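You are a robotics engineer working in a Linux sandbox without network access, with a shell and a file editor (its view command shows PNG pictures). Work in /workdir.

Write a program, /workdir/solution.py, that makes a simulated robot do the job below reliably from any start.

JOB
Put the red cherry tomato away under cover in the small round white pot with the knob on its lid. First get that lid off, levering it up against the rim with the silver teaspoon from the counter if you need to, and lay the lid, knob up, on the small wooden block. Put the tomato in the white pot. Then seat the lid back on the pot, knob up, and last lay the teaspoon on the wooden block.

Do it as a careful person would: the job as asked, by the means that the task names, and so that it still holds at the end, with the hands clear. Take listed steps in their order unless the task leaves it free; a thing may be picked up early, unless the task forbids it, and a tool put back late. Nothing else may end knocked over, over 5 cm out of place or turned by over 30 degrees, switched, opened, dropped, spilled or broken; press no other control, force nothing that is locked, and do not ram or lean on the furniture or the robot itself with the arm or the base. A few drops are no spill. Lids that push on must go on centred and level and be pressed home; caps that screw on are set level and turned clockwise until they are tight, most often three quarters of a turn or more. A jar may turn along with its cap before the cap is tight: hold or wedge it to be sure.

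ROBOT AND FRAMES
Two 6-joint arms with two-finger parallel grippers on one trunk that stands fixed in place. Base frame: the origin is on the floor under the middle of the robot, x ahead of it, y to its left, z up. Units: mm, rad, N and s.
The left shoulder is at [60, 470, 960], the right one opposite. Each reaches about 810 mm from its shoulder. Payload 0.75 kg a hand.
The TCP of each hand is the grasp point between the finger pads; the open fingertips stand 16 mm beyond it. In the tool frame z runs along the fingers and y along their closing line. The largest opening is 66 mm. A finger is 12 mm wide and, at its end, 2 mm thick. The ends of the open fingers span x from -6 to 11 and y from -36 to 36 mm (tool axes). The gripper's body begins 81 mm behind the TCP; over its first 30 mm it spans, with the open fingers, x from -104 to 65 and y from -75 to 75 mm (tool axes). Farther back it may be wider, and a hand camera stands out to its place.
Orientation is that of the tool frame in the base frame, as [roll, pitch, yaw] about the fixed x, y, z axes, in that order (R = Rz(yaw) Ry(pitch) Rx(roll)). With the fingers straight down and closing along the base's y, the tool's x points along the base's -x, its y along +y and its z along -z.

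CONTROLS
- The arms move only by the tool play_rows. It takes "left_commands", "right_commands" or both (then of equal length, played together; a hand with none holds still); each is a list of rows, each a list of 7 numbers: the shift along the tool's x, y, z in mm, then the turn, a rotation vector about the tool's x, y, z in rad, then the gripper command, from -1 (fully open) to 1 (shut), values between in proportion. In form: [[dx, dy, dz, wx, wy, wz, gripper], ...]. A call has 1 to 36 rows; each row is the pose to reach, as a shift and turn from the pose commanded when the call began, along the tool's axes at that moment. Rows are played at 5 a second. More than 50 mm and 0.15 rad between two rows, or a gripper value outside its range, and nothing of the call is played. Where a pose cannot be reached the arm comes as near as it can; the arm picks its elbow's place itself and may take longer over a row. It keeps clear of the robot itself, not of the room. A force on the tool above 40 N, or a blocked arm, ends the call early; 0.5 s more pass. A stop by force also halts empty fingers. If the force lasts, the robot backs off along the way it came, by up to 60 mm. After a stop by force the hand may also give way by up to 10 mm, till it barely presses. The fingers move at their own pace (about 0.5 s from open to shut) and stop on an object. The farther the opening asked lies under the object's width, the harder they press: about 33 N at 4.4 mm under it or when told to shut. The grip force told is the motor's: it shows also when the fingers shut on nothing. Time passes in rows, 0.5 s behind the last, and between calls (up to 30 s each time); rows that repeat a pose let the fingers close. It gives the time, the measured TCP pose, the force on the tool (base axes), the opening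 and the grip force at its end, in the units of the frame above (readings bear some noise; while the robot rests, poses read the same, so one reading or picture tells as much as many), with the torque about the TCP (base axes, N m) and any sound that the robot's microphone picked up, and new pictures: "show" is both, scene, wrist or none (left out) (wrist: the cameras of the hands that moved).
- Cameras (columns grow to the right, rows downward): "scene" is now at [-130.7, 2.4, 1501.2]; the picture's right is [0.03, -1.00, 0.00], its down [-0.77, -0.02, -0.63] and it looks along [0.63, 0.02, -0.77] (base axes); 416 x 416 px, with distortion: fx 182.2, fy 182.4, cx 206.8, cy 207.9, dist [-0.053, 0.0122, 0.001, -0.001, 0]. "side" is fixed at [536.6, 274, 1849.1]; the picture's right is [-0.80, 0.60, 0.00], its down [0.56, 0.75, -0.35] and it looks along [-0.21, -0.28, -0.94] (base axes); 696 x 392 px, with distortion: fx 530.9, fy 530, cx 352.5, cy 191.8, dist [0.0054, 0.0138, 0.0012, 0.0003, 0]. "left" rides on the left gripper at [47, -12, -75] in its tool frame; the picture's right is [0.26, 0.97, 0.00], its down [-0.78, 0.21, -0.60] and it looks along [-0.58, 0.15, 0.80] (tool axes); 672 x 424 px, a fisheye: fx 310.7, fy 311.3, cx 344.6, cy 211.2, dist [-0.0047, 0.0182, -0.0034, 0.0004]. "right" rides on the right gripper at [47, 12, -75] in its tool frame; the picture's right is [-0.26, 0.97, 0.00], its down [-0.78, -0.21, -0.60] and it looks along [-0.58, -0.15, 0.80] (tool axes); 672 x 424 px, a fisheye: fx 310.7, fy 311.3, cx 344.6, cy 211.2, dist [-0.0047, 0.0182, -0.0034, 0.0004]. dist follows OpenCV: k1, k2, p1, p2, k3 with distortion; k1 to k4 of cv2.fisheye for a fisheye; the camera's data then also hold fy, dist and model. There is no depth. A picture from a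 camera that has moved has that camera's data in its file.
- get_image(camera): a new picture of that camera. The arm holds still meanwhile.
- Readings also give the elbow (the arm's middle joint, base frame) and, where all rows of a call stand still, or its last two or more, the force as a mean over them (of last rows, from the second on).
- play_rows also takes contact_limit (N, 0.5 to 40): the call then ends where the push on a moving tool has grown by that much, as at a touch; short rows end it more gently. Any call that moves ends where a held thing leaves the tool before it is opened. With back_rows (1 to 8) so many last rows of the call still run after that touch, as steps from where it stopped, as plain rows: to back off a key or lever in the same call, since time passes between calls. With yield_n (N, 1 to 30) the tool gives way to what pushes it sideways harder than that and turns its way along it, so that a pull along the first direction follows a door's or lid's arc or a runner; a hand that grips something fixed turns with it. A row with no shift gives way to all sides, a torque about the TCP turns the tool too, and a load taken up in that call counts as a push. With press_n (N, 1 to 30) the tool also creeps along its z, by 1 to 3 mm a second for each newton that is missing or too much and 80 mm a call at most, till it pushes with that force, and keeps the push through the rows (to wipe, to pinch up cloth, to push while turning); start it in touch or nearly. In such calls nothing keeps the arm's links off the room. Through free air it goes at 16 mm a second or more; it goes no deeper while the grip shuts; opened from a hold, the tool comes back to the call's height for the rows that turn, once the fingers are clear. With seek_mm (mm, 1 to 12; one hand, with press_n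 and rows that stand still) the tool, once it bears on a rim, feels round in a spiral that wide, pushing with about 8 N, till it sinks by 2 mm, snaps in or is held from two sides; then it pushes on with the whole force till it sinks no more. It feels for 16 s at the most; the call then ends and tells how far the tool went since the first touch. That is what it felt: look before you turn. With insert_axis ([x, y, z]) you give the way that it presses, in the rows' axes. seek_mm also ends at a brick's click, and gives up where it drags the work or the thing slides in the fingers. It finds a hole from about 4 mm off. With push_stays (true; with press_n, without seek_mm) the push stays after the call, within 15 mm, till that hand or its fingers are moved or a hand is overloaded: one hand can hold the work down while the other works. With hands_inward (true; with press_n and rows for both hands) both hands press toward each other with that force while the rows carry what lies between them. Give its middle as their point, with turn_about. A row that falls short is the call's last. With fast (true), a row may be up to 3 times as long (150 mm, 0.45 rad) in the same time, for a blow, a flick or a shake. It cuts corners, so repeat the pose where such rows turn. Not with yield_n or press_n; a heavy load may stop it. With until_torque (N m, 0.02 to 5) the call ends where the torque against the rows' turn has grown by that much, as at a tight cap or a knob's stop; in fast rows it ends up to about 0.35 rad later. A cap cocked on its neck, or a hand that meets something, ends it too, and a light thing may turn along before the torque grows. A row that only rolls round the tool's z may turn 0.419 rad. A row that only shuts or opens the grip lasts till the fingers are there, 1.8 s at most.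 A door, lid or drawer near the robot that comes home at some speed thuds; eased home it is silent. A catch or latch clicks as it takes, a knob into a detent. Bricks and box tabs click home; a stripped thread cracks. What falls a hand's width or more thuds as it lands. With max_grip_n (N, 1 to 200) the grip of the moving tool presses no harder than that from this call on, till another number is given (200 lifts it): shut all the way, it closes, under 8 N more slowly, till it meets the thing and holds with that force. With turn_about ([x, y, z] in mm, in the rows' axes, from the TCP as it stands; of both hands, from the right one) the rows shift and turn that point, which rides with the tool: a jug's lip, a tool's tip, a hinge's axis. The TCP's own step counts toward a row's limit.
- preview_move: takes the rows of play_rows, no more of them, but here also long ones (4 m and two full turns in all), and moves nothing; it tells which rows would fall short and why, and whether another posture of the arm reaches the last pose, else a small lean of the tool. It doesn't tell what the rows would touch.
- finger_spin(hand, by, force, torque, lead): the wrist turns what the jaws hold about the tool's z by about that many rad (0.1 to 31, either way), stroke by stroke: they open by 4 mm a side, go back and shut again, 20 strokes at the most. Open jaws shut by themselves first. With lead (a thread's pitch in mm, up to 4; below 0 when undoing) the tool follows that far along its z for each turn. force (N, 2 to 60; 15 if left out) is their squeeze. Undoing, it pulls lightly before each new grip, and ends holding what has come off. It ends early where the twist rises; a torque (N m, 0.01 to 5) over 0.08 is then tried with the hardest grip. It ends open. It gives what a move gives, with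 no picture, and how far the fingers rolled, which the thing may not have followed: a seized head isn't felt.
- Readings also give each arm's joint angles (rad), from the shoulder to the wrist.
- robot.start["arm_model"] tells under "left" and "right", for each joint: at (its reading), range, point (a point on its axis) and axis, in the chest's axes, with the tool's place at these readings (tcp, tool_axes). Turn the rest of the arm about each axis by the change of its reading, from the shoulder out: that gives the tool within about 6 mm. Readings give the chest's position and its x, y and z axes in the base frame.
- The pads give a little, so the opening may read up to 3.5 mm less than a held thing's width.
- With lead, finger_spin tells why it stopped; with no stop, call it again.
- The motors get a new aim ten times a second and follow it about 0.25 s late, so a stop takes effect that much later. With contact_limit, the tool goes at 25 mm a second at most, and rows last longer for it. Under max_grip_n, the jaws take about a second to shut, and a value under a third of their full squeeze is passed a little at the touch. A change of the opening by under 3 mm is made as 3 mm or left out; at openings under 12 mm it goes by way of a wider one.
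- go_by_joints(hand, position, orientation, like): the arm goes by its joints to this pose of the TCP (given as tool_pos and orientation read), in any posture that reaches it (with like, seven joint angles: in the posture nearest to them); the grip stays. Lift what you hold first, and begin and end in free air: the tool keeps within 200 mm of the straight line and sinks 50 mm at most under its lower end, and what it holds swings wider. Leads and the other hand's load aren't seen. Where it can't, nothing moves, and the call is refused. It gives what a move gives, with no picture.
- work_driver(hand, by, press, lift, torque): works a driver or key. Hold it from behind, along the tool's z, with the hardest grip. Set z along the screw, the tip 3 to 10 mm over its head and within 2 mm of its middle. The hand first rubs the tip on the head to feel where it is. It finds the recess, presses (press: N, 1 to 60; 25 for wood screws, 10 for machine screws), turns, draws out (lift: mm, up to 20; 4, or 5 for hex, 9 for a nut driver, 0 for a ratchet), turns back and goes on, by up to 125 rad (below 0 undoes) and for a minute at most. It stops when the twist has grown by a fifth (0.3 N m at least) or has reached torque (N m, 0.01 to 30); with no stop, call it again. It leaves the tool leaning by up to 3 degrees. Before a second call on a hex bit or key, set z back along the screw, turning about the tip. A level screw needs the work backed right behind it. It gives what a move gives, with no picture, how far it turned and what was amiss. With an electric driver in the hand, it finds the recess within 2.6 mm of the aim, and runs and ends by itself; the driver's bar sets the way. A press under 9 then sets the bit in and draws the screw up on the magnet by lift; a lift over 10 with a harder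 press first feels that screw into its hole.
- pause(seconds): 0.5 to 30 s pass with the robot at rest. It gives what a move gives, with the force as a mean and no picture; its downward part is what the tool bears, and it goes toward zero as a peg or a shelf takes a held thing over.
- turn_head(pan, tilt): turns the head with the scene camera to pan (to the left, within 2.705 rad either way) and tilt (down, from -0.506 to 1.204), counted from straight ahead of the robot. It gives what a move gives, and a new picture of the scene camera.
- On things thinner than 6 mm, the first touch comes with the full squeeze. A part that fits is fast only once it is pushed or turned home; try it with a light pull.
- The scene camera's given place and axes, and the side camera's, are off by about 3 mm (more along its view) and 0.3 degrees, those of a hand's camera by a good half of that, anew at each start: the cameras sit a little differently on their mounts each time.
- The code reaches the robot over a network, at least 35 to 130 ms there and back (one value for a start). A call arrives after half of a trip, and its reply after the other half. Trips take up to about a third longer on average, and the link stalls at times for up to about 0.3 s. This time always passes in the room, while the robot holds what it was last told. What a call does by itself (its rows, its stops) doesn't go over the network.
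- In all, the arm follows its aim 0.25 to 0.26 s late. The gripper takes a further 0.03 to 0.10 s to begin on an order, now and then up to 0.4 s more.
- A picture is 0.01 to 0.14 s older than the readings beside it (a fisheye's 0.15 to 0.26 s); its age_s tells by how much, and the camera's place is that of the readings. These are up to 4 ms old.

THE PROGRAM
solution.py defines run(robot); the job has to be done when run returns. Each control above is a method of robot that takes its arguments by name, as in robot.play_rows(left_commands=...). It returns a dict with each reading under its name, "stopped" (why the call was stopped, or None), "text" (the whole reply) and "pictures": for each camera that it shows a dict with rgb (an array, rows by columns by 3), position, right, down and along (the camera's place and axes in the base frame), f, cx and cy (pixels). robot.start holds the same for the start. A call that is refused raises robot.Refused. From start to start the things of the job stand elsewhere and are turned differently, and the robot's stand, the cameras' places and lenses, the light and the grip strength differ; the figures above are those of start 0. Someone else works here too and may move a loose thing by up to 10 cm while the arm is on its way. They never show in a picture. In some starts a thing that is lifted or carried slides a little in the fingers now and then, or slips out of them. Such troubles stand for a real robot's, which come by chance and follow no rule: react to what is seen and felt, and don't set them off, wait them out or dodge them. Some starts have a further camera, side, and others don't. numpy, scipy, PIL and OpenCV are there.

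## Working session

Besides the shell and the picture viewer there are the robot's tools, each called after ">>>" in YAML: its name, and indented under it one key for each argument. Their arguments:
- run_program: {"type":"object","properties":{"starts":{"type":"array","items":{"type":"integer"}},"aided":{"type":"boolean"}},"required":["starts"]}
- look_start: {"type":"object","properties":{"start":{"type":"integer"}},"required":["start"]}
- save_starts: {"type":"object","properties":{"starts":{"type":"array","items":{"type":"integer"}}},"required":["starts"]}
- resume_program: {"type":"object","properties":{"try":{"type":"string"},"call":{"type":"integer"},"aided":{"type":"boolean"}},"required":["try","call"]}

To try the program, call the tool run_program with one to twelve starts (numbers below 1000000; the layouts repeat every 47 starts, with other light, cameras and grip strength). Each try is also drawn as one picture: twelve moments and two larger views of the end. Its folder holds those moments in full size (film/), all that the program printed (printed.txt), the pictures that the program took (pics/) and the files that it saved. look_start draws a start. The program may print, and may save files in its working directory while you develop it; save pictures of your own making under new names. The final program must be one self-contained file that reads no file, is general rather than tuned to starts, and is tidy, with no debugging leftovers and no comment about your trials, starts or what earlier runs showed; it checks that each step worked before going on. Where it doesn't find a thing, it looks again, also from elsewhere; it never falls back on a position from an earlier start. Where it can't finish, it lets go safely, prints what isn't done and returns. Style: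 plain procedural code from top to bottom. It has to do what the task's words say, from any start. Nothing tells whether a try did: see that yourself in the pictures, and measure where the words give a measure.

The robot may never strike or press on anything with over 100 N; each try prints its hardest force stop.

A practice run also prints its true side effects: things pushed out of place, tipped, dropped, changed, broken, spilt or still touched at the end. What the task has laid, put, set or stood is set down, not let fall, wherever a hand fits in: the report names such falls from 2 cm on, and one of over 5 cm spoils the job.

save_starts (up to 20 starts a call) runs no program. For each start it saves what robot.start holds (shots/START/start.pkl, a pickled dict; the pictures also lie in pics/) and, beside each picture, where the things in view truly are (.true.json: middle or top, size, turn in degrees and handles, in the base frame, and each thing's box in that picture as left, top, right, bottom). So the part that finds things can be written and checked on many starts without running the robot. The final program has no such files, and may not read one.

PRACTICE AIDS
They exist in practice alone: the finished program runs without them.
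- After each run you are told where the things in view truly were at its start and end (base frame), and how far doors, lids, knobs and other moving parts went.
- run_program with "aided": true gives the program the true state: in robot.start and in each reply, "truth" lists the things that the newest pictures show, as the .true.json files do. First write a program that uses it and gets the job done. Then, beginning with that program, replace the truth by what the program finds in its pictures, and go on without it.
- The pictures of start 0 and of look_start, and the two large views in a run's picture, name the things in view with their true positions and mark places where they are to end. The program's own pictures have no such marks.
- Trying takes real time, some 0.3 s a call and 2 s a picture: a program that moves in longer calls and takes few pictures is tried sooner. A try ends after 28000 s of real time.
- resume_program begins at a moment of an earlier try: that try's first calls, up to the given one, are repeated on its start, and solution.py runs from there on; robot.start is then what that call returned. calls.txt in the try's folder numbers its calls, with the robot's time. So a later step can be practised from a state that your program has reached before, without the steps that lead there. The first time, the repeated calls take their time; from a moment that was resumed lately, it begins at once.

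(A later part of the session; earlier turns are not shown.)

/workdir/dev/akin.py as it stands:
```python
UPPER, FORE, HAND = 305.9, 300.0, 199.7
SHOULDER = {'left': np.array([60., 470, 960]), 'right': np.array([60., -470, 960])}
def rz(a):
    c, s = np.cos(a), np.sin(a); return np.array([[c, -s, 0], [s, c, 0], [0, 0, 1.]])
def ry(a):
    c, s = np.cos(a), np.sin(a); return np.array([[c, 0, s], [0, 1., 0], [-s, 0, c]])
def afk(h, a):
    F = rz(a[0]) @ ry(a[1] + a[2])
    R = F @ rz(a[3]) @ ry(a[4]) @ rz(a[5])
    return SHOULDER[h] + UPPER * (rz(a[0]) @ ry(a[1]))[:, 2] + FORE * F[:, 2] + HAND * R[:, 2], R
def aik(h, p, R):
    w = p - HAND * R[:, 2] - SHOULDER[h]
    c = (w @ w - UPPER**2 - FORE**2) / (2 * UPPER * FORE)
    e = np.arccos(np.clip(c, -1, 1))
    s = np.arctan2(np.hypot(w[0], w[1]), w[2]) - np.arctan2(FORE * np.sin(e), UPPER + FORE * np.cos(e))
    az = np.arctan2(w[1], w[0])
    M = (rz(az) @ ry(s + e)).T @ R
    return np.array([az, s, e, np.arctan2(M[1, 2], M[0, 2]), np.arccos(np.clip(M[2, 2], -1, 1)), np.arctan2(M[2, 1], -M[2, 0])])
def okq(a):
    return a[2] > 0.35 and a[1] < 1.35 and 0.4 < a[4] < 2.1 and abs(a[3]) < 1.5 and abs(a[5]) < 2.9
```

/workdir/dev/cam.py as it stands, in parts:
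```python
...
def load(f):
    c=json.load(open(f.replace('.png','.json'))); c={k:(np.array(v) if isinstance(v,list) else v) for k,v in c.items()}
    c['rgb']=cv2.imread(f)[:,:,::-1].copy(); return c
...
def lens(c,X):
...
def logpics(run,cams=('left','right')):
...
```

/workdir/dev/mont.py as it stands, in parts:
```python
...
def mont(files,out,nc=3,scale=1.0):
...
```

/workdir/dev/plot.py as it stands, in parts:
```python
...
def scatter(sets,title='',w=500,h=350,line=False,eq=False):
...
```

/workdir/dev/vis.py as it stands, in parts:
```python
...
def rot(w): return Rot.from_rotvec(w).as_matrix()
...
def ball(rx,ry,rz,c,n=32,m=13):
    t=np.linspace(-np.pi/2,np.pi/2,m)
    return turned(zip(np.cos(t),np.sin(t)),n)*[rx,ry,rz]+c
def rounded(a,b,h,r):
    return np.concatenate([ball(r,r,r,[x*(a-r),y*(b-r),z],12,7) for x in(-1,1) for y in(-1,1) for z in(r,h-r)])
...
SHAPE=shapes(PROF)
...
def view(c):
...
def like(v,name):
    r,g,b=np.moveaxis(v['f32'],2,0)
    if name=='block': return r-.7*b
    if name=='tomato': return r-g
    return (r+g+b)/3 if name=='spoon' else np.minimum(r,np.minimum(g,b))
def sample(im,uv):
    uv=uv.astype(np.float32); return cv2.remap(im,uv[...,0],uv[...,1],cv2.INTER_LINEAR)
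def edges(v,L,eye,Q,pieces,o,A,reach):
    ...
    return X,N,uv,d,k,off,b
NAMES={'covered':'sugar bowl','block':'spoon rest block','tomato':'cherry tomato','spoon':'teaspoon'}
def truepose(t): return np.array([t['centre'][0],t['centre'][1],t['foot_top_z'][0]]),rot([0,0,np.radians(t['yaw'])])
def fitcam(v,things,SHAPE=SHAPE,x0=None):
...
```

View /workdir/pics/a.png

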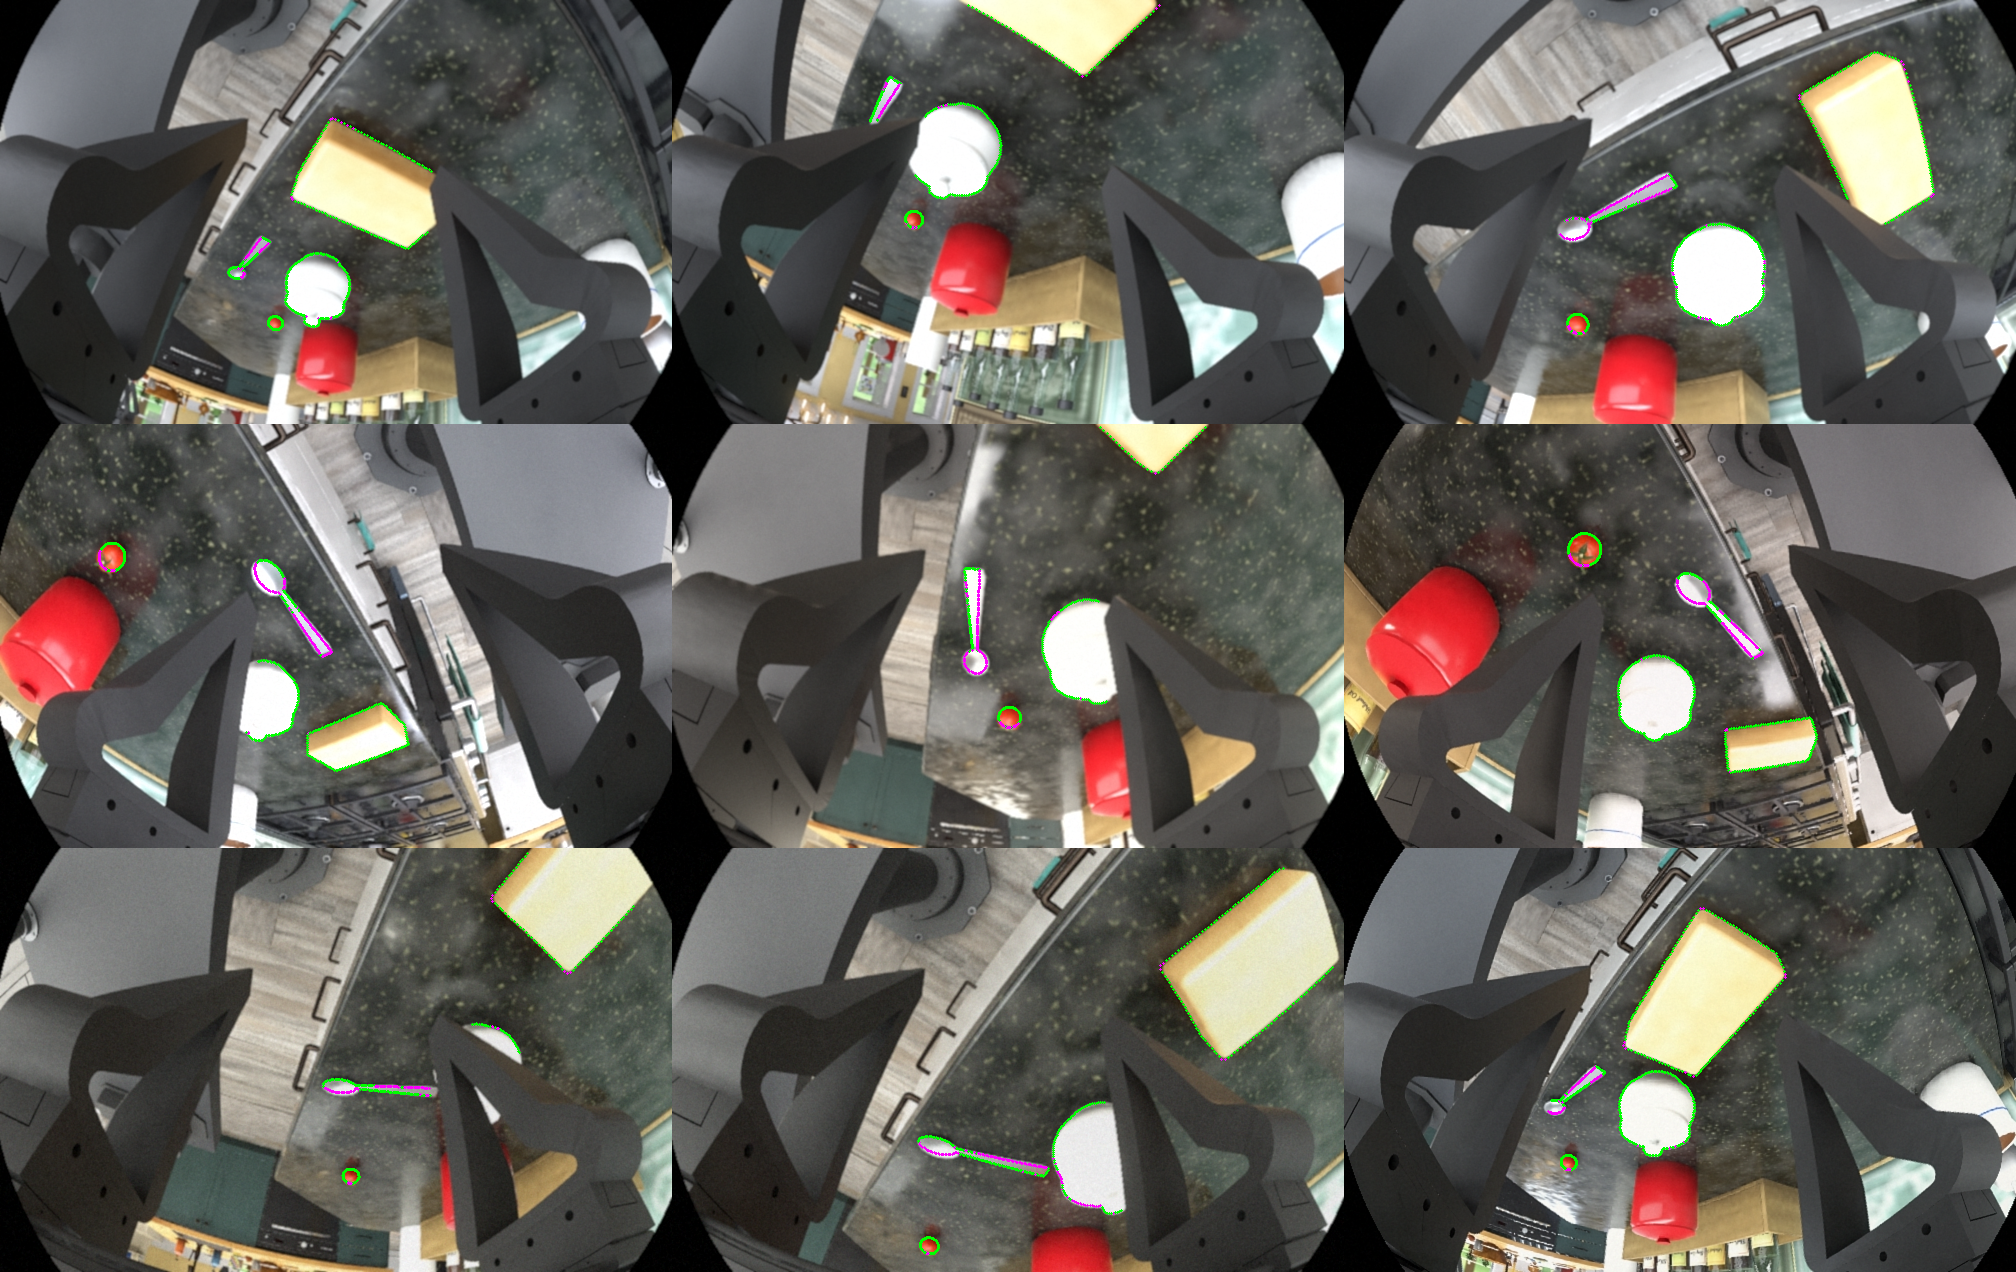

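```bash
cd /workdir && cat > dev/an4.py <<'E'
import sys; sys.path.insert(0,'/workdir/dev')
from vis import *; from mont import mont
import vis
exec(open('/workdir/dev/akin.py').read())
def jac(h,a):
    p,R=afk(h,a);Jm=np.zeros((6,6))
    for j in range(6):
        b=a.copy();b[j]+=1e-5;q,Q=afk(h,b);Jm[:3,j]=(q-p)/1e-5;Jm[3:,j]=Rot.from_matrix(Q@R.T).as_rotvec()/1e-5
    return Jm
def mk(x):
    S=dict(SHAPE)
    S['spoon']=[ball(x[0],x[1],.3,[70-x[0],0,x[2]]),np.array([[a,s*y,z+dz] for a,y,z in[(-70,x[3],x[4]),(72-2*x[0],x[5],x[6])] for s in(-1,1) for dz in(0,-2)])]
    S['block']=[rounded(70,40,40,2)]
    return S
S=mk([20,12.5,6,8,4,2.5,5])
OUT=[]
for run in ['002_start0','003_start0','004_start0','004_start2','004_start3','004_start5']:
  for h in ['left','right']:
    D=[]
    for c in logpics(run,(h,)):
        if c['state'][h+'_gripper_width']<60: continue
        v=view(c);things={n:truepose(c['truth'][m]) for n,m in NAMES.items()}
        r=fitcam(v,things,S)
        if r is None: continue
        x,sd,out=r
        good={n:int(((abs(e[5])<1.5)&(e[6]>15)).sum()) for n,e in out.items()};q=sum(good.values())/max(1,sum(len(e[0]) for e in out.values()))
        if q>.65 and sum(good.values())>80:
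            H=np.zeros((6,6))
            for X,N,uv,d,k,off,b in out.values():
                Jm=-np.c_[N,np.cross(X-v['p']-x[:3],N)]*k[:,None];w=np.clip(b/40,0,1)/(1+off**2)*.1;H+=Jm.T@(Jm*w[:,None])
            C=np.linalg.inv(H+np.diag([1e-3]*3+[10]*3))+np.diag([.7]*3+[.002]*3)**2
            a=aik(h,v['p'],v['R']);D.append((a,x,C,jac(h,a),v['R']));OUT.append((run,c,x,C))
    if len(D)<4: continue
    for name,fB,sig in [('tool',lambda Jm,R:np.kron(np.eye(2),R),[10]*3+[.1]*3),('joints',lambda Jm,R:Jm,[.05]*6),('joints+tool',lambda Jm,R:np.c_[Jm,np.kron(np.eye(2),R)],[.03]*6+[10]*3+[.03]*3),
       ('rotTCP+j',lambda Jm,R:np.c_[Jm*np.array([0,0,0,1,1,1])[:,None],Jm,np.r_[R,0*R]],[.03]*6+[.005]*6+[2]*3)]:
        H=np.diag(1/np.array(sig)**2);g=0
        for a,x,C,Jm,R in D: B=fB(Jm,R);H=H+B.T@np.linalg.solve(C,B);g=g+B.T@np.linalg.solve(C,x)
        th=np.linalg.solve(H,g);chi=[(lambda r:r@np.linalg.solve(C,r))(x-fB(Jm,R)@th) for a,x,C,Jm,R in D]
        print(run,h[0],len(D),name,round(np.mean(chi),1),round(np.median(chi),1),(th*np.where(np.array(sig)<1,57.3,1)).round(1) if 'j' in name else '')
pickle.dump(OUT,open('/tmp/res.pkl','wb'))
E
time python3 dev/an4.py
```

```text
002_start0 l 4 tool 5.1 1.8 
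002_start0 l 4 joints 2.1 2.0 [ 1.  -0.6  0.7 -3.   0.6  1. ]
002_start0 l 4 joints+tool 0.9 0.7 [ 1.1 -0.1  0.5 -2.8 -0.2  0.5  1.2  1.1 -5.  -0.7  1.   0.5]
002_start0 l 4 rotTCP+j 2.9 1.2 [ 0.4  0.5  0.5 -3.2  0.6  0.2  0.2 -0.2 -0.1 -0.2 -0.   0.   0.8  0.4 -1.3]
002_start0 r 6 tool 23.8 24.2 
002_start0 r 6 joints 19.9 21.3 [-0.2  0.2 -0.4  0.5  0.  -1.5]
002_start0 r 6 joints+tool 15.4 11.2 [-0.5  0.6 -0.5  0.8  0.2 -0.8 -0.4  3.  -3.9  0.4 -0.4 -0.8]
002_start0 r 6 rotTCP+j 15.2 11.5 [ 0.   0.9  0.9  0.2 -1.7 -1.3 -0.2  0.   0.   0.4 -0.1 -0.  -1.7  0.7 -1.1]
003_start0 l 4 tool 67.7 33.1 
003_start0 l 4 joints 5.5 5.5 [ 1.7  0.3 -1.2 -4.   2.   1.5]
003_start0 l 4 joints+tool 0.7 0.4 [ 0.8  0.6 -0.5 -3.6  0.9  0.4 -1.8  9.4 -5.3  0.6  0.1  0.4]
003_start0 l 4 rotTCP+j 2.3 1.2 [-0.6  0.4  0.4 -3.5  0.4  0.   0.3 -0.2 -0.2 -0.2  0.   0.   3.1  4.   0.3]
004_start0 l 14 tool 148.5 94.2 
004_start0 l 14 joints 4.6 5.1 [ 1.8 -0.2 -0.4 -3.9  1.1  1.5]
004_start0 l 14 joints+tool 3.1 2.3 [ 1.5 -0.1 -0.7 -3.8  1.3  0.6  0.7  2.2  1.3  0.1 -0.1  0.6]
004_start0 l 14 rotTCP+j 5.8 4.9 [ 1.3 -0.2 -0.2 -2.9  0.7  1.4  0.3 -0.4 -0.1 -1.1  0.6  0.   0.6  1.6 -0.2]
004_start0 r 9 tool 5.5 3.7 
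004_start0 r 9 joints 4.7 3.0 [-0.   0.4 -0.8  0.2  0.3 -1.3]
004_start0 r 9 joints+tool 3.5 2.8 [-0.2  0.5 -0.3  0.5  0.  -0.7 -0.4  1.3 -3.3  0.3 -0.3 -0.7]
004_start0 r 9 rotTCP+j 4.4 2.9 [-0.1  0.2  0.2  0.1 -0.6 -1.3 -0.   0.2 -0.2  0.1  0.  -0.  -0.7  0.6 -1.8]
004_start2 l 13 tool 81.0 60.2 
004_start2 l 13 joints 6.2 5.9 [-0.9  0.2 -0.2  2.8  0.8 -0.8]
004_start2 l 13 joints+tool 4.2 3.8 [-0.8  0.5 -0.2  2.7  0.5 -0.4  1.7 -0.9 -2.5 -0.3 -0.  -0.4]
004_start2 l 13 rotTCP+j 5.8 5.5 [-0.7  0.1  0.1  2.   0.1 -0.6 -0.1  0.1 -0.   0.9  0.2 -0.   1.7 -0.1 -1.3]
004_start2 r 9 tool 9.9 10.2 
004_start2 r 9 joints 3.3 3.0 [ 0.2  0.6 -0.4 -1.2 -0.   0.8]
004_start2 r 9 joints+tool 2.8 3.1 [ 0.3  0.6 -0.1 -1.1 -0.1  0.5 -1.  -1.4 -1.8  0.  -0.1  0.5]
004_start2 r 9 rotTCP+j 2.8 2.6 [ 0.4  0.6  0.6 -0.9 -1.2  1.   0.   0.4 -0.1 -0.3 -0.1  0.  -1.  -1.4 -0.2]
004_start3 l 15 tool 81.8 53.1 
004_start3 l 15 joints 8.5 7.5 [ 1.2 -0.7  0.1 -2.7  0.8 -1.1]
004_start3 l 15 joints+tool 5.1 4.8 [ 1.1 -0.3  0.2 -2.8  0.4 -0.6  1.8  0.6 -4.6 -0.1 -0.  -0.6]
004_start3 l 15 rotTCP+j 6.5 5.1 [ 1.5  0.2  0.2 -1.9 -0.1 -0.5  0.3 -0.4  0.2 -0.9  0.3 -0.   2.1  0.8 -3.5]
004_start3 r 7 tool 96.9 64.4 
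004_start3 r 7 joints 11.8 11.9 [ 2.4 -0.1 -0.9 -3.4 -2.3  0.4]
004_start3 r 7 joints+tool 7.4 7.5 [ 2.1  0.2 -0.8 -3.  -2.4  0.   1.7  2.8 -2.3  0.7 -0.7  0. ]
004_start3 r 7 rotTCP+j 9.5 7.3 [ 0.5  0.2  0.2 -4.1 -3.1 -0.3  1.3  0.2 -0.7 -0.  -0.9 -0.  -3.1  1.1 -2.3]
004_start5 l 14 tool 21.3 20.0 
004_start5 l 14 joints 8.8 8.4 [-0.7  0.1 -0.2  0.6 -0.6 -2.2]
004_start5 l 14 joints+tool 7.7 7.0 [-0.7  0.2 -0.2  0.5 -0.6 -1.2  0.1  0.8 -0.9 -0.2 -0.2 -1.2]
004_start5 l 14 rotTCP+j 7.4 6.5 [ 0.5  0.1  0.1  0.7 -0.8 -1.5 -0.5  0.2 -0.2 -0.  -0.2 -0.  -0.7  1.1 -1. ]
004_start5 r 8 tool 13.6 8.9 
004_start5 r 8 joints 5.0 4.5 [ 0.4 -0.2  0.1 -0.3 -1.5  4.3]
004_start5 r 8 joints+tool 4.1 3.7 [ 0.5 -0.1 -0.1 -0.2 -1.   2.2 -1.4 -1.2  0.9 -0.  -0.2  2.2]
004_start5 r 8 rotTCP+j 4.1 4.2 [-0.5  0.4  0.4 -0.2 -1.7  3.7  0.4 -0.1 -0.3 -0.1 -0.4  0.1 -2.8 -0.7  1.1]
real	0m9.350s
user	0m9.311s
sys	0m0.751s
```

```bash
cd /workdir && cat > dev/an5.py <<'E'
import sys; sys.path.insert(0,'/workdir/dev')
from vis import *; from mont import mont; from plot import *
OUT=pickle.load(open('/tmp/res.pkl','rb'))
def cam(v,x):
    W=rot(x[3:]);return v['p']+x[:3]+W@(v['eye']-v['p']),W@v['Q']
L=[];R={'covered':[], 'tomato':[]}
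for run,c,x,C in OUT:
    v=view(c);eye,Q=cam(v,x);o,A=truepose(c['truth']['teaspoon'])
    gx,gy=np.meshgrid(np.arange(-80,80,.2),np.arange(-20,20,.2))
    uv=lens(v,(o+np.stack([gx,gy,0*gx+4],-1)@A.T-eye)@Q)
    if sample(v['free'].astype(np.float32),uv).mean()>.85:
        im=sample(c['rgb'],uv)
        for k in range(-70,71,10): im[95:105,400+5*k]=(255,0,0)
        for k in range(-15,16,5): im[100+5*k,::10]=(0,255,0)
        e=(eye-o)@A;cv2.putText(im,str(e.round()),(5,15),0,.5,(255,255,0));L.append((np.linalg.norm(e),im))
    for n in R:
        o,A=truepose(c['truth'][NAMES[n]])
        X,N,uv,d,k,off,b=edges(v,like(v,n),eye,Q,SHAPE[n],o,A,4);m=(b>30)&(k>1.3)
        R[n].append(np.c_[np.hypot(*(X-o)[:,:2].T),X[:,2]-o[2],off/k,N[:,2],np.hypot(N[:,0],N[:,1])][m])
L.sort(key=lambda t:t[0])
mont([i for _,i in L[:8]],'/workdir/pics/a.png',2)
ims=[]
for n in R:
    D=np.concatenate(R[n]);ims.append(scatter([(D[:,0]+D[:,2]*D[:,4],D[:,1]+D[:,2]*D[:,3]),(D[:,0],D[:,1])],n,600,800,eq=True))
mont(ims,'/workdir/pics/b.png',2)
E
python3 dev/an5.py
```

```text
(no output)
```

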